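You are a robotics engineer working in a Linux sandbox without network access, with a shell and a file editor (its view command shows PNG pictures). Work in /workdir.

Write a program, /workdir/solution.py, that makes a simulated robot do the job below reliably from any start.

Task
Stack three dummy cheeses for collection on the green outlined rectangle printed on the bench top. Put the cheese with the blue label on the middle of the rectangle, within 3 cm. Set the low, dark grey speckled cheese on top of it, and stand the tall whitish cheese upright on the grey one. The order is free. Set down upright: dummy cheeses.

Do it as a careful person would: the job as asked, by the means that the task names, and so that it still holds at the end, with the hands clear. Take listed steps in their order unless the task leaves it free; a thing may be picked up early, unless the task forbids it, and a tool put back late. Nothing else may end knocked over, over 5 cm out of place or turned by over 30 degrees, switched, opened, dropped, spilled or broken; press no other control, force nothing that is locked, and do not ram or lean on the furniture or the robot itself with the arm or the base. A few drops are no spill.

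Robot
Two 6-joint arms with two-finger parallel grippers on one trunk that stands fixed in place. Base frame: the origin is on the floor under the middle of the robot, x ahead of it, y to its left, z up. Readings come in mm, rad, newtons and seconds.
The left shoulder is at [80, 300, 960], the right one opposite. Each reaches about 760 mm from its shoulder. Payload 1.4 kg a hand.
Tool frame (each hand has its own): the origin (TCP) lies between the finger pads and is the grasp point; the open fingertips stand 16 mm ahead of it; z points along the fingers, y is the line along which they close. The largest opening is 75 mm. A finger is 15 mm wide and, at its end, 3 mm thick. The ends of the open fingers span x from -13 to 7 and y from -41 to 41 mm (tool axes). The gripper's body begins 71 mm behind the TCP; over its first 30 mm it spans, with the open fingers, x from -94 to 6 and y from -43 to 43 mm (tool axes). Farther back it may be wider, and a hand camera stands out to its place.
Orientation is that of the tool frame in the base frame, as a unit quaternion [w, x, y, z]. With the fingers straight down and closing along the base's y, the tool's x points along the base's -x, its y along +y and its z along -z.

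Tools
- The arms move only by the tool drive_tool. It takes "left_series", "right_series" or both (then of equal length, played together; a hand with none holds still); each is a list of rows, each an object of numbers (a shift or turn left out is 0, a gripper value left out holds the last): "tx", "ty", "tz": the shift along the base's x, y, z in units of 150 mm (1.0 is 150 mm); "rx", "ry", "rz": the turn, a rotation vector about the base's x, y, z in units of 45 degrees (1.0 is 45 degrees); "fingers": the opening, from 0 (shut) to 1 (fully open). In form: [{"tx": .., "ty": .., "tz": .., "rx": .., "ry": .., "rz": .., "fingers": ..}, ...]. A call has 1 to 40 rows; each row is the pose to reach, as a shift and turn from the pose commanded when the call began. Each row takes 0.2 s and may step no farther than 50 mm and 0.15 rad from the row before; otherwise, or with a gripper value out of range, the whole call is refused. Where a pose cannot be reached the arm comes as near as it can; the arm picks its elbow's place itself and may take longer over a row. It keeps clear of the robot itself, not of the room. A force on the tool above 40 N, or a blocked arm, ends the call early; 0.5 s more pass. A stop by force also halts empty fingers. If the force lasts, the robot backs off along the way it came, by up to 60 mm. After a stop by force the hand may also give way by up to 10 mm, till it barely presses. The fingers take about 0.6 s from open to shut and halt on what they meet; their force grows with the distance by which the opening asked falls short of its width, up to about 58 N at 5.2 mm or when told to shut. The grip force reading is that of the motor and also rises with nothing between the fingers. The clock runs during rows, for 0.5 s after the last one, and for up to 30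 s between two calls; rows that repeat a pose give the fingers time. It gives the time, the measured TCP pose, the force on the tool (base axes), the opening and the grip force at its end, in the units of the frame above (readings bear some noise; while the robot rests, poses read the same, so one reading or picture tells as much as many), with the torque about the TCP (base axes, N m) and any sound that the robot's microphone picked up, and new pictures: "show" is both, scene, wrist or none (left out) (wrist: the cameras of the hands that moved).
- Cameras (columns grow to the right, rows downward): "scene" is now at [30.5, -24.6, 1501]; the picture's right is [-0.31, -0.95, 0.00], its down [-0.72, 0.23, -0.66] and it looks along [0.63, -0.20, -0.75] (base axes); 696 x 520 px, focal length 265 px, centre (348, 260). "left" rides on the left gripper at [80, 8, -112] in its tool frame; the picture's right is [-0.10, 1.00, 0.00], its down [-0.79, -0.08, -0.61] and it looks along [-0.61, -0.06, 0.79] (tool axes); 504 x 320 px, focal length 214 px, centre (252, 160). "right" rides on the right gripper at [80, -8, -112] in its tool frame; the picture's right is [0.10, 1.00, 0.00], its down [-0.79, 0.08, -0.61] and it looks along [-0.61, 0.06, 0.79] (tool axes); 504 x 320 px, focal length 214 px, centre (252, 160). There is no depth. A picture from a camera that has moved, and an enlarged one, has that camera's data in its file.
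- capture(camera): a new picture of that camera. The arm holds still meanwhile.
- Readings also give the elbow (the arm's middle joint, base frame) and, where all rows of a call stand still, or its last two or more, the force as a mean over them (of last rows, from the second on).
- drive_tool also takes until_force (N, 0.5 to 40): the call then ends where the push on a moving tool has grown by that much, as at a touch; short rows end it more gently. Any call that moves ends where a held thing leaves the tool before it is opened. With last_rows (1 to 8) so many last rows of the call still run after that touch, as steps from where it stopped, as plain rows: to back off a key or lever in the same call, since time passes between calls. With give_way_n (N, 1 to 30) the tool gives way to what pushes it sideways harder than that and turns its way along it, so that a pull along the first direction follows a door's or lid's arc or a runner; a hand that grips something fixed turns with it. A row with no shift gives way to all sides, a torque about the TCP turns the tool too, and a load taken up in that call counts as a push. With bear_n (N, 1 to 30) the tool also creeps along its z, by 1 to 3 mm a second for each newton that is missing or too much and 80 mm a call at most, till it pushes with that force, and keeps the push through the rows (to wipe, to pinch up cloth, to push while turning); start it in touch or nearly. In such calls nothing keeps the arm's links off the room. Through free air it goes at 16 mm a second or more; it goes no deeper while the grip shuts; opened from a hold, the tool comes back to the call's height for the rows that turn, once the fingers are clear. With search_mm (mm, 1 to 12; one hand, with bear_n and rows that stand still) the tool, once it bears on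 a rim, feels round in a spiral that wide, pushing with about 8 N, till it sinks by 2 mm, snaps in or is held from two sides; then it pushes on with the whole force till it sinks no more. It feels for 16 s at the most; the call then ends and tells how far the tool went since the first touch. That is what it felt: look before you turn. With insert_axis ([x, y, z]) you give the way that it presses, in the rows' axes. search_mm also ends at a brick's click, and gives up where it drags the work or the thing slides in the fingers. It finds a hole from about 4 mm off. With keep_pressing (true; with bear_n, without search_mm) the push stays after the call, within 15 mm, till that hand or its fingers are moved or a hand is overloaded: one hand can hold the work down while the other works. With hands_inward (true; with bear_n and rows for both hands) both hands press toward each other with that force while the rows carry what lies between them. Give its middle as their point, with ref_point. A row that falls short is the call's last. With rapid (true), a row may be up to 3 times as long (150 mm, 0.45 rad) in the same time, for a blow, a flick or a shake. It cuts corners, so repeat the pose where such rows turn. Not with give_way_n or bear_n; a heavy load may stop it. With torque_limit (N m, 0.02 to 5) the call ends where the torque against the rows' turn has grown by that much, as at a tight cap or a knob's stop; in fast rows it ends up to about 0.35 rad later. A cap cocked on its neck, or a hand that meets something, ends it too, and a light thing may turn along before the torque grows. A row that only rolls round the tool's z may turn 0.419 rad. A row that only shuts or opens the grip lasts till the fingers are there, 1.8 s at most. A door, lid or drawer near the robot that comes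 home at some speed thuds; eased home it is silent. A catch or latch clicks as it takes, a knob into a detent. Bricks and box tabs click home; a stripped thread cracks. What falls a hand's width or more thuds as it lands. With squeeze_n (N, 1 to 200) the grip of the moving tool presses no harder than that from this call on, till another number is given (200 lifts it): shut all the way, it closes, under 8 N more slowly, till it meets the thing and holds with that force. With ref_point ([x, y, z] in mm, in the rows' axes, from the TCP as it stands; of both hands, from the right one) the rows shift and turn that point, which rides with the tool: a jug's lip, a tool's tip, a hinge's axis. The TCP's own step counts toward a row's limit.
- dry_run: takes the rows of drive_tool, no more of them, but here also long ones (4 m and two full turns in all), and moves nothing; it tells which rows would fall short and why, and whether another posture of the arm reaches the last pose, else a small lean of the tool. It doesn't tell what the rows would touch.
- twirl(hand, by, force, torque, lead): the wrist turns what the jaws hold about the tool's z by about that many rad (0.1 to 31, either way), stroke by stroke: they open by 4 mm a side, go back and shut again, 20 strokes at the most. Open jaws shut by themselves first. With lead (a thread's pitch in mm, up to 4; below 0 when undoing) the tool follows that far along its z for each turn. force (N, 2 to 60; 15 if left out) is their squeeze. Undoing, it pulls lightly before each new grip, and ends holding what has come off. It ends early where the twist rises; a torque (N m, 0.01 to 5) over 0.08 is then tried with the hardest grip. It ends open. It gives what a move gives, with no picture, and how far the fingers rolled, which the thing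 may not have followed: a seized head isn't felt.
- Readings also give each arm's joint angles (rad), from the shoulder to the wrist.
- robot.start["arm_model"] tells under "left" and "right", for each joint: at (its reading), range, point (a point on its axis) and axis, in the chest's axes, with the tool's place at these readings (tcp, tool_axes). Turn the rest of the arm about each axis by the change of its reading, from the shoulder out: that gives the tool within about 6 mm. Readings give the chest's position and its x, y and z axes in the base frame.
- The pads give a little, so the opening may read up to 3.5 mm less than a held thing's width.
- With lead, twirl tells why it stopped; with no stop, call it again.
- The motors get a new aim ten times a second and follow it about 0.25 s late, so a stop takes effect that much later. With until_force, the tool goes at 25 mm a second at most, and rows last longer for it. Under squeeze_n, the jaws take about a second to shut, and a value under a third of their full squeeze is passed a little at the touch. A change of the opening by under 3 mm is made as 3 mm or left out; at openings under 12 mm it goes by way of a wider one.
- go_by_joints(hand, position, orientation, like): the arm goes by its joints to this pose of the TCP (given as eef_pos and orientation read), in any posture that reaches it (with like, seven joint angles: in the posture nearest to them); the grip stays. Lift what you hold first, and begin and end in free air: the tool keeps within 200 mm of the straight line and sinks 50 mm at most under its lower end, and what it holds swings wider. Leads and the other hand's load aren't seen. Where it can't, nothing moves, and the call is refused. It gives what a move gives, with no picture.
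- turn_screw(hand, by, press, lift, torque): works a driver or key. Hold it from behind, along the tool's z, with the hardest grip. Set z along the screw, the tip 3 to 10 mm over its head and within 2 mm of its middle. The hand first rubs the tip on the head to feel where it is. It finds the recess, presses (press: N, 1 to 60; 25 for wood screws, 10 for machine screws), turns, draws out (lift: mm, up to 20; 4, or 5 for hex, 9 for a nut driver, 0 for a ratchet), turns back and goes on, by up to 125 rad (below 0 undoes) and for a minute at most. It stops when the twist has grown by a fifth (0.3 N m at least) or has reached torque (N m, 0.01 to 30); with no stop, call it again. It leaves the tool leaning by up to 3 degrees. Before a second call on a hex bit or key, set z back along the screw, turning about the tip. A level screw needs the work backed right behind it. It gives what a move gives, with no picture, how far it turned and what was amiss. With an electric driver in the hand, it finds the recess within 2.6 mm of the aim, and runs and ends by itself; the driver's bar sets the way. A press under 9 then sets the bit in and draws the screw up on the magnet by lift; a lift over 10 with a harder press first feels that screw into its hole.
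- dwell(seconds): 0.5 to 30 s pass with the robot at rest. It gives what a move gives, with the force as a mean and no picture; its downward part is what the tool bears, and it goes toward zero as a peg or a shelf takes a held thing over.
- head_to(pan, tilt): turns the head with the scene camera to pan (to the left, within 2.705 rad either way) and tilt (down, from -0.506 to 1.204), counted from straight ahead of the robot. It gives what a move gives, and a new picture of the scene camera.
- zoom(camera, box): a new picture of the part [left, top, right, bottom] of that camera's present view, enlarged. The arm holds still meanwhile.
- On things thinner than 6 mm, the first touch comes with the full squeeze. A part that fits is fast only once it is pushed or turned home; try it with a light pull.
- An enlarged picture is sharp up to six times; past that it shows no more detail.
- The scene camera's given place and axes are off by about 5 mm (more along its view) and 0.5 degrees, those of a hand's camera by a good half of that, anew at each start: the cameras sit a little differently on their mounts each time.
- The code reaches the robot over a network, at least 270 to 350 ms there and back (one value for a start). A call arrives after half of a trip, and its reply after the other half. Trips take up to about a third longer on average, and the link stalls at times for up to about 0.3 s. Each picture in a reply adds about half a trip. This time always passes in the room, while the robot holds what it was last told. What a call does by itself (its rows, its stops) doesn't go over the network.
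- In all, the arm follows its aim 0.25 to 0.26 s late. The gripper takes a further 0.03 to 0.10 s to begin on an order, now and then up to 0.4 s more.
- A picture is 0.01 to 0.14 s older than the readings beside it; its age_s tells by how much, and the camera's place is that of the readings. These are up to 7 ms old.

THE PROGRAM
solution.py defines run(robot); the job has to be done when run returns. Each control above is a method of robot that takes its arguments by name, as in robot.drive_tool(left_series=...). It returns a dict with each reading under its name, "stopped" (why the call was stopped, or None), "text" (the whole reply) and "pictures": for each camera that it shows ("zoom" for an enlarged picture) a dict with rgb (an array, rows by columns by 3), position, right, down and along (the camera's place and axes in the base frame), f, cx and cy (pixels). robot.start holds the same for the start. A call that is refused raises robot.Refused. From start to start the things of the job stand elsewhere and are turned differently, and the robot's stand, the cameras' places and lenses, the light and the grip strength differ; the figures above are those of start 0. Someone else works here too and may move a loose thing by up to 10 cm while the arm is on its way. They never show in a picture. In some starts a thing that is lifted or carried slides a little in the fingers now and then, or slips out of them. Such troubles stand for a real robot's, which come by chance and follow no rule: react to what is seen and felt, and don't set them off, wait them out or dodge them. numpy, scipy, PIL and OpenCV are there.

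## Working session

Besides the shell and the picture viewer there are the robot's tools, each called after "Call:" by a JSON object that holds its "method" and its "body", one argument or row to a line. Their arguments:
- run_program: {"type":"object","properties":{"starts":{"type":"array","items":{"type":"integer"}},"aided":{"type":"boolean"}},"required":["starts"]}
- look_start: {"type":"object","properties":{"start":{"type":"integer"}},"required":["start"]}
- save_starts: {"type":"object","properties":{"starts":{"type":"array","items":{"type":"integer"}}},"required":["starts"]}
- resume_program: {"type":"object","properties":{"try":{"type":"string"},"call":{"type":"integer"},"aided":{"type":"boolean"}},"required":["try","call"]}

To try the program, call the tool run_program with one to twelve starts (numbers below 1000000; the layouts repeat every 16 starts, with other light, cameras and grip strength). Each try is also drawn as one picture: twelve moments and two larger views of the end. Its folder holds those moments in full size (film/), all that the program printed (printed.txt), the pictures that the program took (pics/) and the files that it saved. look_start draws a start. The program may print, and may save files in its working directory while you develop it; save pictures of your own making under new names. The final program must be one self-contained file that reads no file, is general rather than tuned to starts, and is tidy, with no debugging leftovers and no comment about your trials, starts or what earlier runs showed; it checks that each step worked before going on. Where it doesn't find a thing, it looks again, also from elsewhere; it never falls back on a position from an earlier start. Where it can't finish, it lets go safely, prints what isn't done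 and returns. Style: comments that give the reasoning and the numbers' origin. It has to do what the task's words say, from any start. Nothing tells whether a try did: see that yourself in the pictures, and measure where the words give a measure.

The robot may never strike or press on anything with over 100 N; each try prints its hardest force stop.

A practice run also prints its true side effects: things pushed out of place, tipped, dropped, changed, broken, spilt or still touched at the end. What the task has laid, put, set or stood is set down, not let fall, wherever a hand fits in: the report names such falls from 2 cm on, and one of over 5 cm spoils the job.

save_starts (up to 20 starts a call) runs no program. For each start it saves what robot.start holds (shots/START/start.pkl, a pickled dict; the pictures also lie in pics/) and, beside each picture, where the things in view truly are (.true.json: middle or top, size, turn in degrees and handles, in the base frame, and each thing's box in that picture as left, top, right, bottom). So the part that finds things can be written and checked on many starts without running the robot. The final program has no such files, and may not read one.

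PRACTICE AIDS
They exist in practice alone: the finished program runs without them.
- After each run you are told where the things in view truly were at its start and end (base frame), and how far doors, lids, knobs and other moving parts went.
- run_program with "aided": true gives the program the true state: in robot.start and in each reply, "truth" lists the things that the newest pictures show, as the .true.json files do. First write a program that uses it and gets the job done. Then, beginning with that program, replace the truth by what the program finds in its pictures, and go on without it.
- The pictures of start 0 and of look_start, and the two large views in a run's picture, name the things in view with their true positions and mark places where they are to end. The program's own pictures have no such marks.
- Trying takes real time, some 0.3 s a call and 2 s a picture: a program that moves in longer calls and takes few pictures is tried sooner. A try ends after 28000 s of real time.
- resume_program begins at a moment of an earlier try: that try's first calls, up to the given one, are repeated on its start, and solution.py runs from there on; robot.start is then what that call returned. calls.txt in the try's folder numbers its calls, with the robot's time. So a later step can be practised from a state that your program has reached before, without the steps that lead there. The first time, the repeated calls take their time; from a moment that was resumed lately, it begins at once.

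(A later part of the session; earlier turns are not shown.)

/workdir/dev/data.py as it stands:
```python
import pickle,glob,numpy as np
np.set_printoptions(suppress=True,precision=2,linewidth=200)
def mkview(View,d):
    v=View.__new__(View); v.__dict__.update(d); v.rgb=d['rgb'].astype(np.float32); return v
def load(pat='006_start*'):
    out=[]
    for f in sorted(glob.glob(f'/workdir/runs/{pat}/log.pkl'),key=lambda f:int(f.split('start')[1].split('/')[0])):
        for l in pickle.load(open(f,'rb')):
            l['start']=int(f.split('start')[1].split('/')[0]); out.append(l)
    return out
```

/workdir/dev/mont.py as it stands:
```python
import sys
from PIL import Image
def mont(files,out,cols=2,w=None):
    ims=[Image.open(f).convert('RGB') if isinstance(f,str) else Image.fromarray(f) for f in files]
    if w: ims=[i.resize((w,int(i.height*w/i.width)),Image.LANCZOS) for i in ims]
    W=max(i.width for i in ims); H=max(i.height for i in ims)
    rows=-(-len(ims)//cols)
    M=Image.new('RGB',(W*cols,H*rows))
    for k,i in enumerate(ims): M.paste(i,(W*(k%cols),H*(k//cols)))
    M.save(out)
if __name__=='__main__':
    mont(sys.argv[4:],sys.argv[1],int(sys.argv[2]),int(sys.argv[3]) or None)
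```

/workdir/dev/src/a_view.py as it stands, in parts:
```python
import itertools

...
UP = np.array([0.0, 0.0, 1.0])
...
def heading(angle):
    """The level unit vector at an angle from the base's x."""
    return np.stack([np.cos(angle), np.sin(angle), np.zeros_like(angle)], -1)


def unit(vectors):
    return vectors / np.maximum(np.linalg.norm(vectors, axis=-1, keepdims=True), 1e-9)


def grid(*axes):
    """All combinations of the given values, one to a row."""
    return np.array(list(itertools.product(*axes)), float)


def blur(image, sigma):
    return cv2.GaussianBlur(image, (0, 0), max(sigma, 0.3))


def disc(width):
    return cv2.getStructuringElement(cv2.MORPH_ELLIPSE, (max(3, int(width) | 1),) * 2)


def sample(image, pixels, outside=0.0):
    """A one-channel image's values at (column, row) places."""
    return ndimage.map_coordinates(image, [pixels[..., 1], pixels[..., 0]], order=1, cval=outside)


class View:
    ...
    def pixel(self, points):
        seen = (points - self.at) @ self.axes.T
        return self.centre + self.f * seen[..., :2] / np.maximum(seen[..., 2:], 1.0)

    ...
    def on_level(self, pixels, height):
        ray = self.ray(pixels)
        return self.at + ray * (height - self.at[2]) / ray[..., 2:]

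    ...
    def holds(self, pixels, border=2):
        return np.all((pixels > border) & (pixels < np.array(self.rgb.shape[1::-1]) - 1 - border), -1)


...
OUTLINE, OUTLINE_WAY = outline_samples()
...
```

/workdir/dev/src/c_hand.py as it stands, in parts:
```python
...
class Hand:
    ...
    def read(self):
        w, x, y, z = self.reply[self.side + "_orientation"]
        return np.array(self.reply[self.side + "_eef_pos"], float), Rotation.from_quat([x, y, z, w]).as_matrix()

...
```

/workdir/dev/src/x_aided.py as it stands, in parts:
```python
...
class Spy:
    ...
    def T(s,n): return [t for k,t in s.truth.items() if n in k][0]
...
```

View /workdir/pics/a.png

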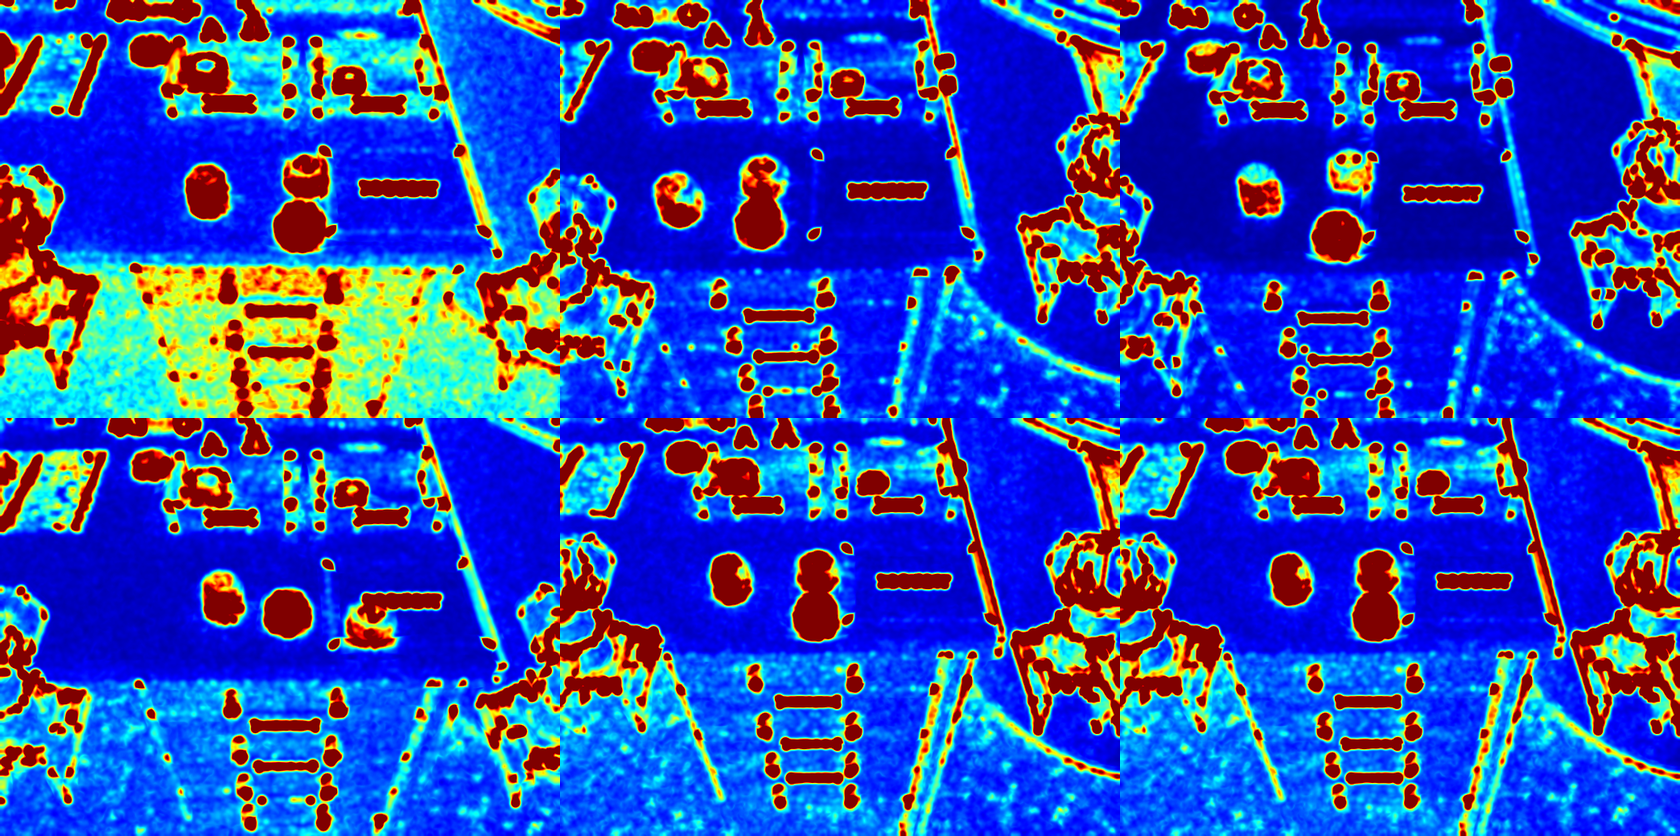

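```bash
cd /workdir/dev && sed -i 's/^import itertools$/import collections\nimport itertools/' src/a_view.py && cat > src/b_cheese.py <<'E'


# ----------------------------------------------------------------- cheeses

def barrel(side):
    """Points on a round body, from (radius, height over its middle) along its side."""
    radius, height = np.array(side, float).T[..., None, None]
    return (radius * heading(np.linspace(0, 2 * np.pi, 32, endpoint=False)) + height * UP).reshape(-1, 3)


# The dummies' sizes in mm. grip is the TCP's height over the base: a little over the middle, so that
# a cheese hangs level and the fingertips stay over its base. The sides were fitted to outlines in pictures.
Kind = collections.namedtuple("Kind", "name radius height grip side")
BLUE = Kind("blue-labelled", 30, 36, 22, ((28, -18), (30.5, -13), (30.5, -3), (29, 9), (27, 15), (23, 18)))
GREY = Kind("grey", 31, 34, 22, ((29, -17), (31.5, -12), (31.5, -3), (30, 8), (28, 14), (24, 17)))
TALL = Kind("tall", 26, 58, 35, ((24, -29), (26.5, -24), (26.3, -8), (25, 12), (23.5, 25), (19, 29)))
STACK = (BLUE, GREY, TALL)


class Cheese:
    """An upright cheese at a place. match is the share of its outline that a picture bore out."""

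    def __init__(self, kind, middle, match=0.0):
        self.kind, self.middle, self.match = kind, np.array(middle, float), match
        self.spread = kind.radius
        self.base, self.top = self.middle[2] + np.array([-0.5, 0.5]) * kind.height
        self.skin = self.middle + barrel(kind.side)

    def moved(self, by, match=0.0):
        return Cheese(self.kind, self.middle + by, match)

    def distance(self, point):
        """How far a point (or several) lies from the cheese's axis."""
        return np.linalg.norm((point - self.middle)[..., :2], axis=-1)

    def silhouette(self, view):
        return cv2.convexHull(view.pixel(self.skin).astype(np.float32))[:, 0]

    def rim(self, view, count=64):
        """Evenly spread pixels on the silhouette, and the way out of it at each."""
        corners = self.silhouette(view)
        corners = np.r_[corners, corners[:1]]
        along = np.r_[0, np.cumsum(np.linalg.norm(np.diff(corners, axis=0), axis=1))]
        places = np.linspace(0, along[-1], count, endpoint=False)
        pixels = np.stack([np.interp(places, along, values) for values in corners.T], -1)
        return pixels, unit(np.roll(pixels, -1, 0) - np.roll(pixels, 1, 0))[:, ::-1] * [1, -1]

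    def mask(self, view):
        blank = np.zeros(view.rgb.shape[:2], np.uint8)
        return cv2.fillConvexPoly(blank, np.rint(self.silhouette(view)).astype(np.int32), 1)

    def unhidden(self, view, others):
        """The part of a picture in which no other cheese can hide this one."""
        hidden = np.zeros(view.rgb.shape[:2], np.uint8)
        for other in others:
            if np.linalg.norm(other.middle - view.at) < np.linalg.norm(self.middle - view.at):
                hidden |= other.mask(view)
        return 1 - cv2.dilate(hidden, disc(4 * view.scale(self.middle)))


# Edges are looked for on lines across the expected outline, at these millimetres from it.
ACROSS_STEP = 0.4
ACROSS = ACROSS_STEP * np.arange(-75, 76)


def rind_edges(view, tones, unhidden, cheese):
    """How much each place across an outline looks like the rind's end: an edge, wrinkled inside, plain outside.

    That holds in any light, whereas a cheese may look darker or paler than the bench.
    """
    scale = view.scale(cheese.middle)
    pixels, outward = cheese.rim(view)
    lines = pixels[:, None] + scale * ACROSS[:, None] * outward[:, None]
    aside = 0.8 * scale * outward[:, None, ::-1] * [1, -1]
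    colours = np.mean([cv2.remap(tones, (lines + side * aside).astype(np.float32), None, cv2.INTER_LINEAR,
                                 borderMode=cv2.BORDER_REPLICATE) for side in (-1, 0, 1)], 0)
    slope = np.sqrt((np.gradient(colours, ACROSS_STEP, axis=1) ** 2).mean(-1))
    outside = np.roll(ndimage.uniform_filter1d(slope, 7, axis=1), -7, 1)
    inside = np.roll(ndimage.uniform_filter1d(slope, 13, axis=1), 10, 1)
    peak = slope / (ndimage.maximum_filter1d(slope, 7, axis=1) + 1e-6)
    # Grain changes the light by under 1.5 % a millimetre, wrinkles and true edges by over 3 %.
    edges = peak * np.maximum(slope - outside, 0) / (slope + outside + 0.03) * np.minimum(inside / 0.015, 1)
    seen = view.holds(pixels, 4 * scale) & (sample(unhidden, pixels) > 0)
    return pixels, outward, edges * seen[:, None], seen


def trace_ring(edges):
    """The smooth closed line within 5 mm of the expected outline that gathers most edge: (offsets, strengths)."""
    near = np.abs(ACROSS) <= 5
    offsets, count = ACROSS[near], len(edges)
    gains = edges[:, near] - 0.006 * offsets ** 2
    bends = 0.15 * (offsets[:, None] - offsets) ** 2
    totals, sources = np.zeros(len(offsets)), []
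    # Twice round, keeping the middle, so that the line has no loose ends.
    for gain in np.r_[gains, gains]:
        sources.append((totals - bends).argmax(1))
        totals = (totals - bends).max(1) + gain
    line = [totals.argmax()]
    for source in sources[:0:-1]:
        line.append(source[line[-1]])
    line = np.roll(line[::-1][count // 2:count // 2 + count], count // 2)
    return offsets[line], np.maximum(gains[np.arange(count), line], 0)


def fit_cheese(view, cheese, others):
    """Find a cheese within 14 mm, across the view, of where it is expected. Its size gives its distance."""
    scale = view.scale(cheese.middle)
    light = np.log(view.rgb + 15)
    # Colour counts threefold, as shadows have none.
    tones = blur(3 * light - 2 * light.mean(-1, keepdims=True), max(0.8, 0.35 * scale))
    unhidden = cheese.unhidden(view, others)

    _, outward, edges, _ = rind_edges(view, tones, unhidden, cheese)
    edges = ndimage.gaussian_filter1d(edges, 3, axis=1)
    sight = unit(cheese.middle - view.at)
    level = unit(np.cross(sight, UP))
    shifts = grid(*[np.arange(-14, 15)] * 2) @ [level, np.cross(sight, level)]
    offsets = (view.pixel(cheese.middle + shifts) - view.pixel(cheese.middle)) @ outward.T / scale
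    places = np.searchsorted(ACROSS[:-1], offsets + np.array([-1.5, 0, 1.5])[:, None, None])
    cheese = cheese.moved(shifts[edges[np.arange(len(edges)), places].sum(-1).max(0).argmax()])

    for _ in range(2):
        pixels, outward, edges, seen = rind_edges(view, tones, unhidden, cheese)
        offsets, strengths = trace_ring(edges)
        extent = (pixels * outward).sum(1) + offsets * view.scale(cheese.middle)

        def misses(shift):
            return ((view.pixel(cheese.skin + shift) @ outward.T).max(0) - extent) / scale

        # The small pull toward no change only matters where most of the outline is hidden.
        shift = least_squares(lambda shift: np.r_[np.sqrt(strengths) * misses(shift), 0.01 * shift], np.zeros(3),
                              loss="soft_l1", f_scale=0.7).x
        match = (strengths / (1 + (misses(shift) / 1.5) ** 4)).sum() / max(seen.sum(), 20)
        cheese = cheese.moved(shift, match)
    return cheese
E
cat > t8.py <<'E'
exec(open('src/a_view.py').read()+open('src/b_cheese.py').read())
from data import *
from mont import mont
import time,sys
K=dict(blue=BLUE,grey=GREY,tall=TALL)
L=load('00[56]_start*')
def crop(v,cs,r=50,size=250):
    im=v.rgb.astype(np.uint8).copy()
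    for c,col in zip(cs,[(255,0,0),(0,255,255),(255,255,0)]):
        for u in c.rim(v)[0]: cv2.circle(im,tuple(np.rint(u).astype(int).tolist()),1,col,-1)
    r=int(r*v.scale(cs[0].middle)); return cv2.resize(cv2.getRectSubPix(im,(2*r,2*r),tuple(np.clip(v.pixel(cs[0].middle),1,np.array(im.shape[1::-1])-2))),(size,size))
if __name__=='__main__':
    R=collections.defaultdict(list); t0=time.time(); n=0; bad=[]
    for l in L:
        if l['tag'] in('wide','fingers'): continue
        v=mkview(View,l['view']); C={k:Cheese(K[k],l['true'][k]) for k in K}
        for k in K:
            under=l['tag'] in('over','after') and k!=l['kind'] and C[k].distance(C[l['kind']].middle)<25 and -5<C[l['kind']].base-C[k].top<30
            if not(l['tag']=='group' or k==l['kind'] or under) or l['tilt'][k]>8: continue
            if not v.holds(v.pixel(C[k].middle)): continue
            c=fit_cheese(v,C[k],[C[q] for q in K if q!=k]); n+=1
            ray=unit(C[k].middle-v.at); a=unit(np.cross(ray,UP)); e=np.array([a,np.cross(a,ray),ray])@(c.middle-C[k].middle)
            cov=any(C[k].distance(C[q].middle)<25 and C[q].base>C[k].base+5 for q in K); up=C[k].base>l['mark'][1][2]+20
            R[l['tag'],k,'covered' if cov else 'up' if up else ''].append(np.r_[e,c.match]); bad.append((c.match,l['start'],l['tag'],k,e,crop(v,[c,C[k]])))
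    print((time.time()-t0)/n)
    for key in sorted(R): r=np.array(R[key]); print(key,len(r),'med',np.median(r,0),'sd',r.std(0),'minq',r[:,3].min().round(2))
    bad.sort(key=lambda b:b[0])
    for b in bad[:18]: print(b[:5])
    mont([b[-1] for b in bad[:18]],'../pics/a.png',6)
E
python3 t8.py
```

```text
0.023191150830907316
('after', 'blue', '') 11 med [ 0.43  0.88 -1.42  0.52] sd [1.81 1.77 1.42 0.04] minq 0.44
('after', 'blue', 'covered') 10 med [ 1.58  0.52 -1.01  0.5 ] sd [1.93 1.19 1.4  0.06] minq 0.44
('after', 'grey', 'covered') 7 med [0.49 1.01 0.34 0.68] sd [2.29 1.58 1.88 0.08] minq 0.52
('after', 'grey', 'up') 9 med [ 1.01  0.73 -1.55  0.58] sd [1.95 1.2  2.46 0.03] minq 0.51
('after', 'tall', '') 2 med [-0.25 -2.84 -2.29  0.54] sd [3.06 3.28 1.31 0.05] minq 0.49
('after', 'tall', 'up') 10 med [ 1.44  2.92 -3.33  0.57] sd [2.44 2.21 2.26 0.05] minq 0.47
('down', 'blue', '') 1 med [-2.27  1.27 -3.38  0.39] sd [0. 0. 0. 0.] minq 0.39
('down', 'grey', 'up') 1 med [ 0.21  2.03 -1.98  0.38] sd [0. 0. 0. 0.] minq 0.38
('down', 'tall', 'up') 1 med [ 1.03  0.49 -0.83  0.41] sd [0. 0. 0. 0.] minq 0.41
('grip', 'blue', '') 1 med [-0.16  2.13 -0.74  0.38] sd [0. 0. 0. 0.] minq 0.38
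('grip', 'grey', '') 1 med [-2.03  2.38 -0.69  0.41] sd [0. 0. 0. 0.] minq 0.41
('grip', 'tall', '') 1 med [-2.14  4.41 -0.57  0.48] sd [0. 0. 0. 0.] minq 0.48
('group', 'blue', '') 27 med [-0.26 -1.1  -3.21  0.61] sd [0.39 0.3  5.6  0.04] minq 0.53
('group', 'blue', 'covered') 19 med [ 0.07 -1.96  0.87  0.5 ] sd [0.45 0.5  4.18 0.05] minq 0.44
('group', 'grey', '') 25 med [-0.41 -1.68 -3.96  0.58] sd [0.3  0.39 3.74 0.05] minq 0.48
('group', 'grey', 'covered') 7 med [ 0.02 -2.1   4.69  0.58] sd [0.28 0.68 3.   0.03] minq 0.53
('group', 'grey', 'up') 11 med [ 0.13 -1.55 -2.79  0.6 ] sd [0.28 0.57 6.32 0.03] minq 0.54
('group', 'tall', '') 36 med [-0.9  -1.44 -6.02  0.57] sd [0.24 0.35 3.99 0.04] minq 0.49
('group', 'tall', 'up') 10 med [ 0.06 -0.42  0.53  0.67] sd [0.27 0.41 4.15 0.03] minq 0.61
('lift', 'blue', '') 14 med [-1.31  3.67 -0.2   0.61] sd [3.18 2.24 4.58 0.07] minq 0.48
('lift', 'grey', '') 10 med [-2.41  3.73  0.39  0.58] sd [3.17 3.05 3.2  0.08] minq 0.44
('lift', 'tall', '') 11 med [-1.74  5.04  0.75  0.67] sd [4.66 3.08 1.33 0.04] minq 0.57
('lift', 'tall', 'up') 2 med [ 0.92  4.3  -2.06  0.54] sd [1.59 0.36 1.96 0.05] minq 0.49
('near', 'blue', '') 15 med [-1.38  1.04 -1.41  0.61] sd [3.15 1.9  1.36 0.07] minq 0.53
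('near', 'grey', '') 10 med [-2.57  1.92 -1.05  0.55] sd [3.33 2.99 2.3  0.03] minq 0.52
('near', 'tall', '') 11 med [-2.02  3.35 -3.56  0.57] sd [4.54 3.58 2.59 0.05] minq 0.42
('near', 'tall', 'up') 2 med [ 0.68  3.53 -3.45  0.69] sd [1.05 0.2  0.31 0.01] minq 0.68
('open', 'blue', '') 1 med [ -2.47   0.69 -10.8    0.27] sd [0. 0. 0. 0.] minq 0.27
('open', 'grey', 'up') 1 med [-0.38  1.45 -5.34  0.32] sd [0. 0. 0. 0.] minq 0.32
('open', 'tall', 'up') 1 med [ 1.08  0.38 -1.44  0.53] sd [0. 0. 0. 0.] minq 0.53
('over', 'blue', '') 11 med [-0.15  1.5  -0.48  0.53] sd [1.92 1.82 3.44 0.08] minq 0.41
('over', 'blue', 'covered') 10 med [ 1.51  1.4  -1.53  0.53] sd [1.94 1.12 1.44 0.06] minq 0.47
('over', 'grey', 'covered') 7 med [ 0.53  1.18 -1.07  0.6 ] sd [2.7  2.14 1.84 0.03] minq 0.56
('over', 'grey', 'up') 9 med [ 0.88  2.62 -0.63  0.52] sd [1.75 1.29 2.33 0.05] minq 0.44
('over', 'tall', '') 2 med [ 0.91 -0.87 -3.94  0.52] sd [2.73 2.1  0.5  0.01] minq 0.51
('over', 'tall', 'up') 10 med [ 1.04  3.93 -1.37  0.57] sd [2.4  1.73 2.06 0.05] minq 0.46
('pre', 'blue', '') 15 med [-0.59  0.89 -1.13  0.55] sd [2.78 2.27 2.19 0.04] minq 0.49
('pre', 'grey', '') 11 med [-1.93  1.74 -1.63  0.6 ] sd [2.98 3.79 2.78 0.06] minq 0.49
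('pre', 'tall', '') 12 med [-2.21  2.53 -2.37  0.62] sd [4.67 3.15 1.15 0.04] minq 0.55
('pre', 'tall', 'up') 2 med [ 0.82  3.27 -5.84  0.61] sd [1.17 0.21 0.77 0.02] minq 0.59
(np.float64(0.2722792385797129), 0, 'open', 'blue', array([ -2.47,   0.69, -10.8 ]))
(np.float64(0.31647880558681396), 0, 'open', 'grey', array([-0.38,  1.45, -5.34]))
(np.float64(0.3817044462328336), 0, 'grip', 'blue', array([-0.16,  2.13, -0.74]))
(np.float64(0.38425471957684965), 0, 'down', 'grey', array([ 0.21,  2.03, -1.98]))
(np.float64(0.38964228455908045), 0, 'down', 'blue', array([-2.27,  1.27, -3.38]))
(np.float64(0.40586239264903445), 2, 'over', 'blue', array([-1.14,  2.5 , -3.07]))
(np.float64(0.40931036752854805), 0, 'grip', 'grey', array([-2.03,  2.38, -0.69]))
(np.float64(0.4131732053242032), 0, 'down', 'tall', array([ 1.03,  0.49, -0.83]))
(np.float64(0.42483516275668043), 2, 'near', 'tall', array([ -7.54,   5.93, -10.37]))
(np.float64(0.4360308927104346), 8, 'lift', 'grey', array([-8.22, 12.21,  0.25]))
(np.float64(0.4364063217731021), 2, 'group', 'blue', array([-0.62, -2.38,  1.28]))
(np.float64(0.43944766271422814), 14, 'after', 'blue', array([ 1.63,  1.53, -4.55]))
(np.float64(0.44235290869717536), 0, 'group', 'blue', array([-0.09, -2.68, -3.69]))
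(np.float64(0.4438897549821038), 10, 'over', 'grey', array([ 0.88,  2.62, -3.08]))
(np.float64(0.4440017507311898), 2, 'after', 'blue', array([-1.04,  0.8 ,  0.09]))
(np.float64(0.44677778479930785), 7, 'lift', 'grey', array([-2.83,  6.59, -8.11]))
(np.float64(0.4480740669060888), 7, 'group', 'blue', array([ 0.14, -1.95,  2.84]))
(np.float64(0.4501009754852293), 3, 'over', 'blue', array([-2.16,  1.5 , -3.49]))
```

View /workdir/pics/a.png

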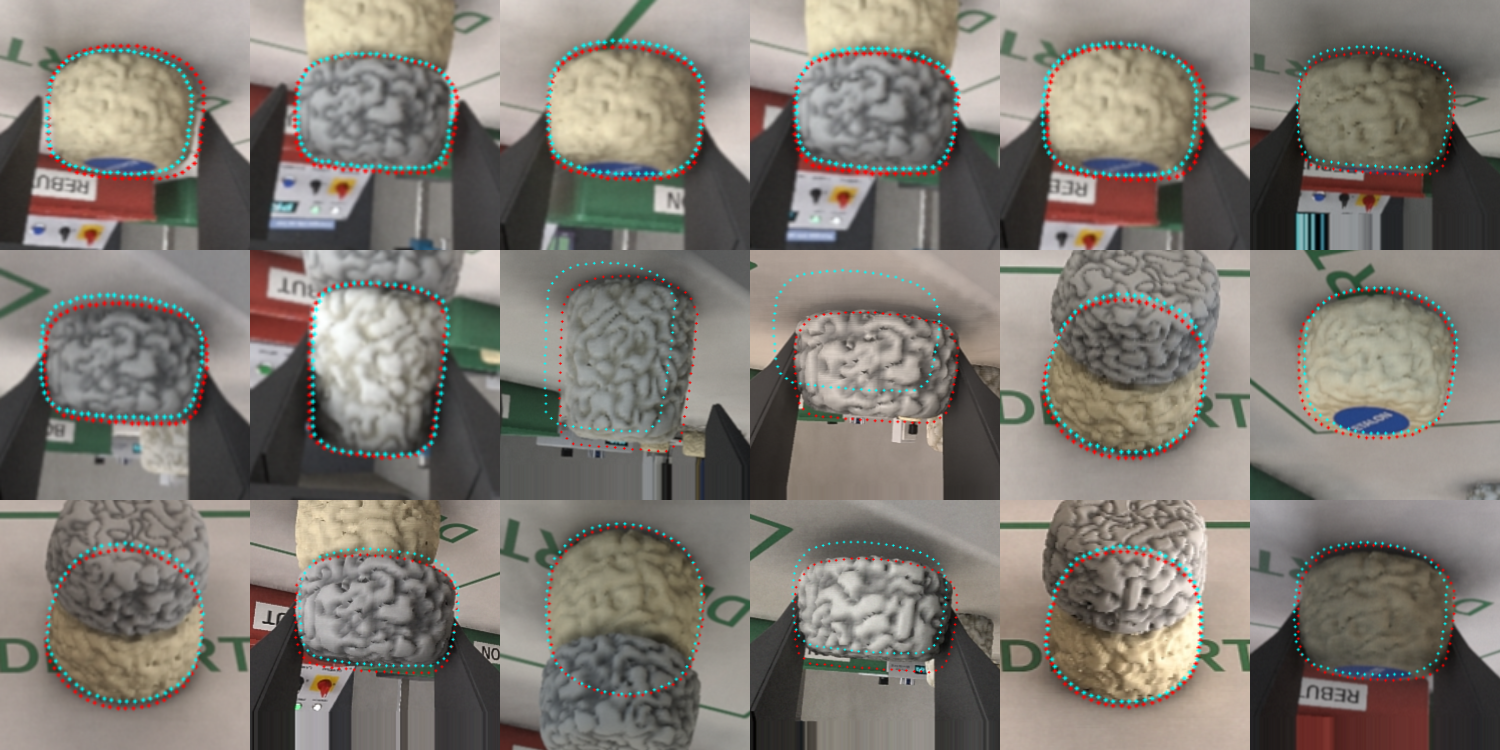

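```bash
cd /workdir/dev && cat > t9.py <<'E'
from t8 import *
for it in range(3):
  for k in K:
    D=[]
    for l in L:
        if l['tag'] not in('group','pre','near','lift','over','after') or l['start']==0: continue
        v=mkview(View,l['view']); C={q:Cheese(K[q],l['true'][q]) for q in K}
        under=l['tag'] in('over','after') and k!=l['kind'] and C[k].distance(C[l['kind']].middle)<25 and -5<C[l['kind']].base-C[k].top<30
        if not(l['tag']=='group' or k==l['kind'] or under) or l['tilt'][k]>4 or not v.holds(v.pixel(C[k].middle)): continue
        O=[C[q] for q in K if q!=k]; c=fit_cheese(v,C[k],O); sc=v.scale(c.middle)
        light=np.log(v.rgb+15); tones=blur(3*light-2*light.mean(-1,keepdims=True),max(.8,.35*sc))
        p,n,E,seen=rind_edges(v,tones,c.unhidden(v,O),c); o,w=trace_ring(E); v.rgb=None
        D.append((v,C[k].middle,c.middle,n,(p*n).sum(1)+o*sc,w,l['tag']=='group'))
    s0=np.array(K[k].side,float)
    def side(y): return s0+np.c_[y[:6],np.linspace(y[6],y[7],6)]
    def f(y):
        P=barrel(side(y)); t=[.7*y, np.diff(y[:6],2)*1.5]
        for v,tr,c,n,h,w,head in D:
            c=tr if head else v.at+unit(c-v.at)*np.linalg.norm(tr-v.at)
            r=np.sqrt(w)*((v.pixel(c+P)@n.T).max(0)-h)/v.scale(c); A=np.sqrt(w)[:,None]*n
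            t.append(r-(.5 if head else 1)*A@np.linalg.lstsq(A,r,rcond=None)[0])
        return np.concatenate(t)
    r=least_squares(f,np.zeros(8),loss='soft_l1'); K[k]=K[k]._replace(side=tuple(map(tuple,side(r.x).round(1).tolist())))
    if it==2: print(k,K[k].side,r.fun.std().round(2))
E
python3 t9.py
```

```text
blue ((29.1, -19.4), (30.7, -14.1), (30.7, -3.8), (28.9, 8.4), (26.5, 14.7), (13.6, 18.0)) 0.6
grey ((29.9, -18.8), (31.6, -13.9), (31.6, -4.8), (30.0, 6.2), (28.2, 12.1), (25.1, 15.1)) 0.61
tall ((25.1, -30.4), (26.7, -25.2), (26.7, -9.0), (25.2, 11.2), (23.1, 24.3), (16.7, 28.4)) 0.62
```

```bash
cd /workdir/dev && python3 - <<'E'
import re
s=open('src/b_cheese.py').read()
a=s.index('BLUE = Kind'); b=s.index('STACK = ')
s=s[:a]+'''BLUE = Kind("blue-labelled", 30, 36, 22, ((29, -19.4), (30.7, -14), (30.7, -4), (29, 8), (26.5, 14.7), (14, 18)))
GREY = Kind("grey", 31, 34, 22, ((30, -18.8), (31.6, -14), (31.6, -5), (30, 6), (28.2, 12), (25, 15.2)))
TALL = Kind("tall", 26, 58, 35, ((25, -30.4), (26.7, -25), (26.7, -9), (25.2, 11), (23, 24.3), (17, 28.4)))
'''+s[b:]
s+='''

def label_blue(rgb):
    """Where a picture has the label's strong blue."""
    red, green, blue = np.moveaxis(rgb, -1, 0)
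    return (blue > 1.5 * red + 10) & (blue > 1.25 * green + 10)


def wrinkled_patches(view, bare):
    """Cheese-sized patches of pale, wrinkled surface in a head picture, each as some rays into it.

    bare holds points of the bare bench, which show its colour and the camera's grain.
    """
    scale, bare = view.scale(bare.mean(0)), view.pixel(bare)
    down, right = np.gradient(scale * np.log(blur(view.rgb.mean(-1), 0.7 * scale) + 15))
    xx, yy, xy = (blur(product, 3 * scale) for product in (right * right, down * down, right * down))
    # Wrinkles slope every way, so take the weakest direction: straight edges have nothing there.
    wrinkle = np.sqrt(np.maximum((xx + yy) / 2 - np.hypot((xx - yy) / 2, xy), 0))
    tone = np.log(blur(view.rgb, 2 * scale) + 15)
    tone -= [np.median(sample(tone[..., channel], bare)) for channel in range(3)]
    # The cheeses reach 0.01 to 0.09. Trays are more strongly coloured, arms and drawers darker.
    rind = (wrinkle > max(0.007, 2.5 * np.median(sample(wrinkle, bare)))) & (np.ptp(tone, axis=-1) < 0.42)
    cover = blur((rind & (tone.mean(-1) > -1.0) | label_blue(view.rgb)).astype(np.float32), 13 * scale)
    cover *= blur(tone.mean(-1), 13 * scale) > -0.65
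    labels, count = ndimage.label(cover > 0.7)
    patches = [[] for _ in range(count)]
    while cover.max() > 0.7:
        column, row = cv2.minMaxLoc(cover)[3]
        patches[labels[row, column] - 1].append(view.ray((column, row)))
        cv2.circle(cover, (column, row), int(18 * scale), 0, -1)
    return [np.array(rays) for rays in patches if rays]


def colours_of(view, cheese, others):
    """How yellow a cheese's rind looks (log of red and green over blue), and the label's share of it."""
    inner = cv2.erode(cheese.mask(view), disc(6 * view.scale(cheese.middle))) & cheese.unhidden(view, others)
    rgb = view.rgb[inner > 0]
    if len(rgb) < 50:
        return np.nan, 0.0
    light = np.log(rgb + 15)
    return np.percentile(light[:, :2].mean(1) - light[:, 2], 70), label_blue(rgb).mean()


def name_cheeses(close_ups, bench):
    """The three cheeses by kind, as far as they show in some (view, rays) of the head camera.

    They are sought from the top of the stack down, since each may hide part of the next. The shape tells
    the tall one, the colours tell the low ones apart, and the size tells on which storey each stands.
    """
    found, colours = {}, {}
    for storey, kind in reversed(list(enumerate(STACK))):
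        others, best = list(found.values()), -np.inf
        levels = bench + np.cumsum([kind.height / 2] + [lower.height for lower in STACK[:storey]])
        for (view, rays), level in itertools.product(close_ups, levels):
            for guess in view.on_level(view.pixel(view.at + 1000 * rays), level):
                seen = fit_cheese(view, Cheese(kind, guess), others)
                cheese = Cheese(kind, view.on_level(view.pixel(seen.middle), level), seen.match)
                if seen.match < GOOD_MATCH or abs(seen.middle[2] - level) > 17 or any(map(cheese.overlaps, others)):
                    continue
                yellow, label = colours_of(view, cheese, others)
                worth = cheese.match + (2 * yellow + 3 * label) * (1 if kind is BLUE else -1)
                if worth > best:
                    best, found[kind], colours[kind] = worth, cheese, (yellow, label)
    return found, colours
'''
s=s.replace('''    def silhouette(self, view):''','''    def overlaps(self, other):
        """Whether the two would fill the same room, by more than a picture can be off."""
        return (self.distance(other.middle) < self.spread + other.spread - 12
                and min(self.top, other.top) > max(self.base, other.base) + 12)

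    def stands_on(self, other):
        return self.distance(other.middle) < other.spread and abs(self.base - other.top) < 6

    def silhouette(self, view):''')
s=s.replace('''ACROSS = ACROSS_STEP * np.arange(-75, 76)
''','''ACROSS = ACROSS_STEP * np.arange(-75, 76)
GOOD_MATCH = 0.33  # a cheese's true outline scores 0.4 to 0.7, a wrong place or shape under 0.3
''')
open('src/b_cheese.py','w').write(s)
E
cat > t10.py <<'E'
from t8 import *
import t8
E=[]
for l in L:
    if l['tag'] not in('wide','group'): continue
    v=mkview(View,l['view']); A,m=l['mark']; bare=m+.7*OUTLINE@A.T
    if l['tag']=='group':
        # offline only: bare points wherever the picture is plain
        g=blur(np.abs(cv2.Laplacian(blur(v.rgb.mean(-1),1),-1)),6)+1000*(v.rgb.min(-1)<np.percentile(v.rgb.min(-1),55)); r,c=np.nonzero(g<np.percentile(g,25)); bare=v.on_level(np.c_[c,r][::500],m[2])
    t0=time.time(); P=wrinkled_patches(v,bare); f,col=name_cheeses([(v,p) for p in P],m[2])
    s=f"{l['start']} {l['tag']} {[len(p) for p in P]} {time.time()-t0:.1f}s"; bad=False
    for k in K:
        if K[k] in f: e=f[K[k]].middle-l['true'][k]; s+=f" | {k} {e.round(1)} {f[K[k]].match:.2f} {np.round(col[K[k]],2)}"; bad|=np.abs(e).max()>3; E.append(np.r_[e,l['tag']=='wide'])
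        else: s+=f" | {k} MISSING"; bad=True
    if bad or l['tag']=='wide' or l['true']['grey'][2]>970 and l['true']['tall'][2]>1000: print('BAD' if bad else '',s)
E=np.array(E)
for w in (0,1): print(E[E[:,3]==w].mean(0),E[E[:,3]==w].std(0))
E
python3 t10.py
```

```text
BAD 0 wide [3, 1, 4, 6, 25, 5, 6, 1, 2, 24, 11, 4] 15.0s | blue [0.8 0.5 0. ] 0.39 [0.25 0.13] | grey [282.7 143.1  36. ] 0.39 [0.26 0.  ] | tall [-100.8 -107.2   36. ] 0.33 [0.07 0.  ]
BAD 0 group [24, 12] 6.1s | blue MISSING | grey [ 96.5 -26.9   0. ] 0.55 [0.26 0.16] | tall [-100.7 -106.4   36. ] 0.44 [0.07 0.  ]
BAD 0 group [3, 2, 1, 14, 12, 14] 7.8s | blue [-1.1  0.2  0. ] 0.57 [0.26 0.16] | grey [265.5 119.4   0. ] 0.42 [0.07 0.  ] | tall [-100.3 -106.7   36. ] 0.47 [0.07 0.  ]
BAD 0 group [4, 6, 2, 2, 19, 11] 6.7s | blue [249.3 303.1   0. ] 0.57 [0.27 0.  ] | grey [-0.3  0.2  0. ] 0.60 [0.07 0.  ] | tall [-0.7  0.7  0. ] 0.53 [0.12 0.  ]
 0 group [8, 1, 32] 6.8s | blue [-0.9  0.4  0. ] 0.46 [0.28 0.  ] | grey [-0.3  0.1  0. ] 0.57 [0.07 0.  ] | tall [ 1.9 -0.1  0. ] 0.63 [0.12 0.  ]
BAD 1 wide [5, 3, 22, 8, 1, 1, 12, 18, 11] 13.4s | blue [1.  0.5 0. ] 0.42 [0.27 0.15] | grey [333.6 129.    0. ] 0.42 [0.27 0.  ] | tall [ -87.8 -110.2   36. ] 0.37 [0.07 0.  ]
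BAD 2 wide [1, 1, 2, 16, 5, 10, 3, 7, 9, 4, 14] 10.3s | blue [0.9 0.3 0. ] 0.37 [0.22 0.13] | grey [344.8 132.    0. ] 0.40 [0.23 0.  ] | tall [-132.4 -102.5   70. ] 0.46 [0.06 0.  ]
BAD 2 group [8, 12, 14] 5.5s | blue MISSING | grey [116.6 -21.8   0. ] 0.61 [0.24 0.16] | tall [-132.3 -102.6   70. ] 0.48 [0.06 0.  ]
BAD 2 group [4, 2, 2, 12, 12, 12] 6.9s | blue [0.1 0.4 0. ] 0.56 [0.25 0.16] | grey [-0.3  0.3  0. ] 0.58 [0.06 0.  ] | tall [132.6 -19.2  70. ] 0.47 [0.05 0.  ]
BAD 2 group [5, 7, 1, 2, 19, 11] 8.0s | blue [255.3 300.1   0. ] 0.51 [0.25 0.  ] | grey [-0.4 -0.2  0. ] 0.62 [0.06 0.  ] | tall [-0.9  0.9  0. ] 0.51 [0.1 0. ]
 2 group [1, 1, 31] 6.3s | blue [-0.2  0.4  0. ] 0.58 [0.27 0.  ] | grey [-0.4 -0.3  0. ] 0.60 [0.06 0.  ] | tall [ 1.4 -0.   0. ] 0.67 [0.11 0.  ]
BAD 3 wide [6, 17, 4, 3, 3, 1, 25, 11, 4] 13.6s | blue [ 0.5 -0.2  0. ] 0.46 [0.23 0.16] | grey [342.4 156.4   0. ] 0.37 [0.24 0.  ] | tall [-129.8 -120.4   70. ] 0.47 [0.05 0.  ]
BAD 3 group [25, 11] 6.4s | blue [-0.6 -0.   0. ] 0.67 [0.23 0.2 ] | grey [ 23.6 -11.5   0. ] 0.38 [0.05 0.  ] | tall [-129.5 -120.6   70. ] 0.51 [0.04 0.  ]
BAD 3 group [3, 1, 2, 13, 11, 14] 7.2s | blue [ 0.5 -0.4  0. ] 0.61 [0.23 0.17] | grey [246.3 103.3  36. ] 0.50 [0.06 0.  ] | tall [-129.3 -120.7   70. ] 0.55 [0.04 0.  ]
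BAD 3 group [1, 31] 5.6s | blue [153.4 -35.3   0. ] 0.37 [0.38 0.  ] | grey [-0.   0.2  0. ] 0.61 [0.05 0.  ] | tall [ 0.4 -0.3  0. ] 0.64 [0.1 0. ]
 4 wide [3, 2, 2, 5, 1, 3, 13, 1, 9, 2, 21, 9, 4] 13.1s | blue [1.3 1.  0. ] 0.38 [0.22 0.13] | grey [0.8 0.8 0. ] 0.41 [0.08 0.  ] | tall [1.5 1.5 0. ] 0.35 [0.09 0.  ]
BAD 5 wide [3, 1, 2, 1, 6, 1, 1, 13, 3, 1, 7, 9, 1, 13] 10.1s | blue [ 1.2 -0.   0. ] 0.39 [0.33 0.09] | grey [346.9 164.9   0. ] 0.38 [0.35 0.  ] | tall [-146.2 -125.9   70. ] 0.43 [0.15 0.  ]
BAD 5 group [9, 12, 14] 6.2s | blue MISSING | grey [123.2  -8.4   0. ] 0.58 [0.35 0.14] | tall [-146.3 -125.5   70. ] 0.45 [0.15 0.  ]
BAD 6 wide [2, 3, 46, 10, 3, 10, 11, 17] 17.8s | blue [ 1.3 -0.5  0. ] 0.35 [0.27 0.14] | grey [294.3 137.9   0. ] 0.41 [0.28 0.  ] | tall [-103.8  -88.8   70. ] 0.39 [0.12 0.  ]
BAD 6 group [5, 6, 2, 18, 11] 7.9s | blue [256.8 302.3   0. ] 0.54 [0.3 0. ] | grey [ 2.1 -1.   0. ] 0.58 [0.12 0.  ] | tall [-0.6  0.8  0. ] 0.56 [0.15 0.  ]
 6 group [2, 1, 31] 5.9s | blue [-0.9 -0.2  0. ] 0.53 [0.33 0.  ] | grey [ 2.3 -0.2  0. ] 0.57 [0.13 0.  ] | tall [ 0.9 -0.4  0. ] 0.66 [0.16 0.  ]
BAD 7 wide [1, 1, 1, 17, 1, 35, 8, 1, 26, 12, 4, 1, 1] 17.2s | blue [1.4 0.6 0. ] 0.43 [0.31 0.14] | grey [346.6 158.    0. ] 0.42 [0.31 0.  ] | tall [-149.9 -134.    70. ] 0.38 [0.11 0.  ]
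BAD 7 wide [1, 1, 1, 17, 1, 35, 8, 1, 26, 12, 4, 1, 1] 17.7s | blue [1.4 0.6 0. ] 0.43 [0.31 0.14] | grey [346.6 158.    0. ] 0.42 [0.31 0.  ] | tall [-149.9 -134.    70. ] 0.38 [0.11 0.  ]
BAD 7 group [4, 2, 13, 11, 14] 7.3s | blue [-0.4 -0.2  0. ] 0.57 [0.31 0.16] | grey [0.5 0.9 0. ] 0.64 [0.12 0.  ] | tall [117.1 -26.3  70. ] 0.48 [0.1 0. ]
BAD 7 group [11, 2, 20, 12, 1] 7.5s | blue [258.6 300.6   0. ] 0.52 [0.32 0.  ] | grey [ 0.4 -0.4  0. ] 0.64 [0.12 0.  ] | tall [1.3 1.3 0. ] 0.59 [0.17 0.  ]
BAD 7 group [20, 10] 5.1s | blue [-0.7 -0.1  0. ] 0.57 [0.33 0.  ] | grey [ 7.6 -3.2  0. ] 0.59 [0.13 0.  ] | tall [0.7 0.2 0. ] 0.68 [0.18 0.  ]
BAD 7 group [17, 13] 5.1s | blue [-0.5 -0.1  0. ] 0.67 [0.32 0.16] | grey [ 9.8 -3.5  0. ] 0.59 [0.16 0.  ] | tall [-0.1 -0.3  2. ] 0.70 [0.2 0. ]
BAD 7 group [17, 12] 4.9s | blue [-0.4 -0.1  0. ] 0.65 [0.32 0.16] | grey [11.1 -3.7  0. ] 0.59 [0.17 0.  ] | tall [-0.5  0.1  2. ] 0.71 [0.2 0. ]
 8 wide [2, 3, 2, 3, 30, 12, 3, 8, 1, 23, 11, 4] 17.1s | blue [1.4 0.4 0. ] 0.39 [0.24 0.15] | grey [0.4 0.9 0. ] 0.50 [0.08 0.  ] | tall [1.6 1.6 0. ] 0.48 [0.11 0.  ]
 9 wide [1, 1, 1, 2, 14, 32, 8, 3, 11, 25, 4] 15.1s | blue [0.9 0.7 0. ] 0.49 [0.25 0.16] | grey [1.1 0.6 0. ] 0.44 [0.07 0.  ] | tall [1.  1.2 0. ] 0.45 [0.12 0.  ]
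BAD 9 group [5, 4, 3, 20, 11] 7.3s | blue [250.1 300.5   0. ] 0.56 [0.27 0.  ] | grey [0.  0.4 0. ] 0.59 [0.08 0.  ] | tall [-0.5  1.1  0. ] 0.60 [0.12 0.  ]
 9 group [2, 30] 5.7s | blue [-1.  -0.2  0. ] 0.56 [0.28 0.  ] | grey [-0.8  0.2  0. ] 0.58 [0.07 0.  ] | tall [ 1.8 -0.6  0. ] 0.70 [0.13 0.  ]
 10 wide [2, 3, 2, 4, 2, 4, 3, 14, 1, 9, 4, 1, 19, 11, 1, 4, 1] 14.5s | blue [1.1 0.6 0. ] 0.37 [0.29 0.12] | grey [0.1 0.4 0. ] 0.35 [0.11 0.  ] | tall [0.4 1.  0. ] 0.37 [0.16 0.  ]
BAD 10 group [8, 3, 1, 11, 13, 11] 7.8s | blue [ 0.3 -0.4  0. ] 0.58 [0.3  0.15] | grey [256.8 104.2   0. ] 0.34 [0.11 0.  ] | tall [-128.3 -106.6   70. ] 0.46 [0.11 0.  ]
BAD 10 group [10, 1, 21, 12] 7.9s | blue [256.1 304.4   0. ] 0.59 [0.31 0.  ] | grey [-0.3 -0.2  0. ] 0.59 [0.12 0.  ] | tall [-0.5  0.8  0. ] 0.57 [0.15 0.  ]
 10 group [32] 5.6s | blue [-0.1 -0.   0. ] 0.56 [0.33 0.  ] | grey [-0.9 -0.1  0. ] 0.62 [0.11 0.  ] | tall [ 2.3 -0.3  0. ] 0.64 [0.17 0.  ]
BAD 14 wide [32, 25, 2, 2, 1, 1, 2, 7, 1, 7, 1, 13, 2, 5, 1, 5] 17.8s | blue [1.8 0.3 0. ] 0.43 [0.21 0.16] | grey [ 352.2 -131.3    0. ] 0.46 [0.27 0.  ] | tall [-197.2  -24.    70. ] 0.41 [0.06 0.  ]
 14 group [1, 35] 6.6s | blue [-0.1 -0.4  0. ] 0.58 [0.2 0. ] | grey [ 1.1 -0.5  0. ] 0.57 [0. 0.] | tall [ 0.8 -0.6  0. ] 0.68 [0.11 0.  ]
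BAD 15 wide [2, 12, 7, 1, 9, 3, 5, 11, 4, 13, 13, 1] 14.2s | blue [0.4 0.4 0. ] 0.44 [0.25 0.15] | grey [332.3 128.3   0. ] 0.41 [0.25 0.  ] | tall [-142.5  -89.3   70. ] 0.47 [0.07 0.  ]
BAD 15 group [12, 1, 13, 15] 7.6s | blue [ 48.6 166.5   0. ] 0.34 [0.13 0.  ] | grey [ 11.7 -86.8   0. ] 0.67 [0.26 0.18] | tall [-142.4  -89.    70. ] 0.49 [0.07 0.  ]
BAD 15 group [5, 5, 19, 12] 7.0s | blue [235.6 301.    0. ] 0.54 [0.27 0.  ] | grey [ 0.  -0.1  0. ] 0.58 [0.08 0.  ] | tall [-0.3  0.8  0. ] 0.60 [0.12 0.  ]
[17.6  11.2   4.98  0.  ] [78.16 76.62 17.16  0.  ]
[47.72  3.65 15.9   1.  ] [169.16  87.99  27.8    0.  ]
```

```bash
cd /workdir/dev && python3 - <<'E'
s=open('src/b_cheese.py').read()
a=s.index("    cover = blur((rind &"); b=s.index("def colours_of")
s=s[:a]+'''    cover = blur((rind & (tone.mean(-1) > -1.0) | label_blue(view.rgb)).astype(np.float32), 4 * scale) > 0.5
    # The smallest cheese is 26 mm from middle to rim; lettering and handles are thinner.
    depth = ndimage.distance_transform_edt(cv2.morphologyEx(cover.astype(np.uint8), cv2.MORPH_CLOSE, disc(14 * scale)))
    depth *= (blur(tone.mean(-1), 13 * scale) > -0.65) / scale
    labels, count = ndimage.label(depth > 19)
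    patches = [[] for _ in range(count)]
    while depth.max() > 19:
        column, row = cv2.minMaxLoc(depth)[3]
        patches[labels[row, column] - 1].append((column, row))
        cv2.circle(depth, (column, row), int(18 * scale), 0, -1)
    return [view.on_level(np.array(pixels), bench) for pixels in patches if pixels]


'''+s[b:]
s=s.replace("scale, bare = view.scale(bare.mean(0)), view.pixel(bare)","scale, bench, bare = view.scale(bare.mean(0)), bare[0, 2], view.pixel(bare)")
s=s.replace("each as some rays into it","each as bench points behind it")
a=s.index("def name_cheeses")
s=s[:a]+'''# The ways in which the cheeses can stand on one another, from the top down.
PILES = [pile for count in (1, 2, 3) for pile in itertools.permutations(STACK, count) if TALL not in pile[1:]]


def fit_pile(view, kinds, behind):
    """The pile of these kinds that stands before a bench point, as (cheese, yellowness); None if it doesn't."""
    pile, yellows = [], []
    for index, kind in enumerate(kinds):
        level = behind[2] + sum(lower.height for lower in kinds[index:]) - kind.height / 2
        guess = np.r_[pile[-1].middle[:2], level] if pile else view.on_level(view.pixel(behind), level)
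        seen = fit_cheese(view, Cheese(kind, guess), pile)
        # Its size gives its height to about 4 mm, which tells the storey; the storey then gives it exactly.
        if seen.match < GOOD_MATCH or abs(seen.middle[2] - level) > 16:
            return None
        cheese = Cheese(kind, view.on_level(view.pixel(seen.middle), level), seen.match)
        yellow, label = colours_of(view, cheese, pile)
        # Where nothing covers it, the label fills 9 to 20 % of its cheese.
        if not (pile[-1].stands_on(cheese) if pile else (label > 0.03) == (kind is BLUE)):
            return None
        pile, yellows = pile + [cheese], yellows + [yellow]
    return list(zip(pile, yellows))


def name_cheeses(close_ups):
    """The three cheeses by kind, from (view, patch) pairs of the head camera; None unless all show."""
    piles = [pile for view, patch in close_ups for behind in patch for kinds in PILES
             if (pile := fit_pile(view, kinds, behind))]
    best, most = None, 0.0
    for choice in (choice for count in (1, 2, 3) for choice in itertools.combinations(piles, count)):
        cheeses, yellows = zip(*sum(choice, []))
        yellow = {cheese.kind: value for cheese, value in zip(cheeses, yellows)}
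        if len(cheeses) == len(yellow) == 3 and not any(a.overlaps(b) for a, b in itertools.combinations(cheeses, 2)):
            # Whatever the light, the labelled cheese is yellower than the grey one by 0.1 or more.
            # That also keeps the unlabelled yellow ones from passing for the grey one.
            contrast = yellow[BLUE] - yellow[GREY]
            worth = sum(cheese.match for cheese in cheeses) + 2 * contrast
            if contrast > 0.07 and worth > most:
                best, most = {cheese.kind: cheese for cheese in cheeses}, worth
    return best
'''
open('src/b_cheese.py','w').write(s)
s=open('t10.py').read()
s=s.replace("f,col=name_cheeses([(v,p) for p in P],m[2])","f=name_cheeses([(v,p) for p in P]) or {}").replace(" {np.round(col[K[k]],2)}","")
s=s.replace(" or l['true']['grey'][2]>970 and l['true']['tall'][2]>1000","")
open('t10.py','w').write(s)
E
python3 --version; python3 t10.py
```

```text
Python 3.13.15
BAD 0 wide [1, 6, 1, 16, 2, 2, 1, 5, 4, 7] 12.5s | blue MISSING | grey MISSING | tall MISSING
 1 wide [1, 2, 8, 3, 3, 1, 1, 5, 6, 6, 1] 9.5s | blue [1.  0.5 0. ] 0.41 | grey [0.7 1.2 0. ] 0.46 | tall [0.8 1.2 0. ] 0.42
BAD 2 wide [1, 8, 1, 4, 1, 3, 4, 6] 7.2s | blue MISSING | grey MISSING | tall MISSING
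 3 wide [1, 1, 6, 11, 1, 2, 14, 5] 11.9s | blue [ 0.7 -0.3  0. ] 0.45 | grey [0.2 0.6 0. ] 0.58 | tall [-0.4  1.1  0. ] 0.46
 4 wide [2, 1, 1, 5, 1, 8, 3, 1, 12, 4] 10.5s | blue [1.2 1.  0. ] 0.39 | grey [0.8 0.7 0. ] 0.42 | tall [1.4 1.5 0. ] 0.36
BAD 5 wide [1, 1, 9, 1, 9, 2, 1, 5, 4, 6] 10.1s | blue MISSING | grey MISSING | tall MISSING
 6 wide [1, 1, 32, 4, 2, 2, 6, 6] 15.0s | blue [ 0.7 -0.3  0. ] 0.37 | grey [1.2 0.5 0. ] 0.58 | tall [0.1 0.8 0. ] 0.36
 7 wide [13, 25, 3, 1, 1, 15, 6, 1] 16.2s | blue [1.3 0.7 0. ] 0.43 | grey [0.7 1.  0. ] 0.46 | tall [1.9 1.6 0. ] 0.48
 7 wide [13, 25, 3, 1, 1, 15, 6, 1] 15.9s | blue [1.3 0.7 0. ] 0.43 | grey [0.7 1.  0. ] 0.46 | tall [1.9 1.6 0. ] 0.48
BAD 7 group [12, 6] 6.1s | blue [ 0.3 -0.1  0. ] 0.56 | grey [ 7.7 -3.1  0. ] 0.59 | tall [0.8 0.2 0. ] 0.68
BAD 7 group [9, 6] 4.3s | blue [-0.5 -0.   0. ] 0.67 | grey [ 9.9 -3.6  0. ] 0.59 | tall [ 2.2 -1.1  0. ] 0.70
BAD 7 group [8, 6] 4.5s | blue [-0.4 -0.1  0. ] 0.65 | grey [ 7.5 -1.3  0. ] 0.49 | tall [ 1.9 -0.7  0. ] 0.70
 8 wide [1, 1, 20, 1, 1, 3, 4, 1, 5, 6, 5] 12.1s | blue [ 1.1 -0.2  0. ] 0.40 | grey [0.4 0.8 0. ] 0.50 | tall [1.5 1.7 0. ] 0.48
 9 wide [1, 1, 15, 2, 9, 4, 3, 1, 4, 12] 13.0s | blue [0.5 0.7 0. ] 0.48 | grey [1.1 0.4 0. ] 0.44 | tall [1.  1.2 0. ] 0.45
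BAD 10 wide [1, 1, 2, 1, 2, 5, 1, 3, 4, 6] 6.3s | blue MISSING | grey MISSING | tall MISSING
 14 wide [21, 15, 1, 2, 4, 1, 7, 2] 13.7s | blue [1.8 0.3 0. ] 0.43 | grey [ 0.6 -0.   0. ] 0.48 | tall [2.6 0.3 0. ] 0.37
 15 wide [1, 3, 2, 3, 2, 1, 4, 5, 5] 6.5s | blue [0.4 0.3 0. ] 0.44 | grey [0.3 0.6 0. ] 0.57 | tall [0.3 1.2 0. ] 0.38
[0.13 0.29 0.   0.  ] [1.45 0.71 0.   0.  ]
[0.93 0.74 0.   1.  ] [0.62 0.52 0.   0.  ]
```

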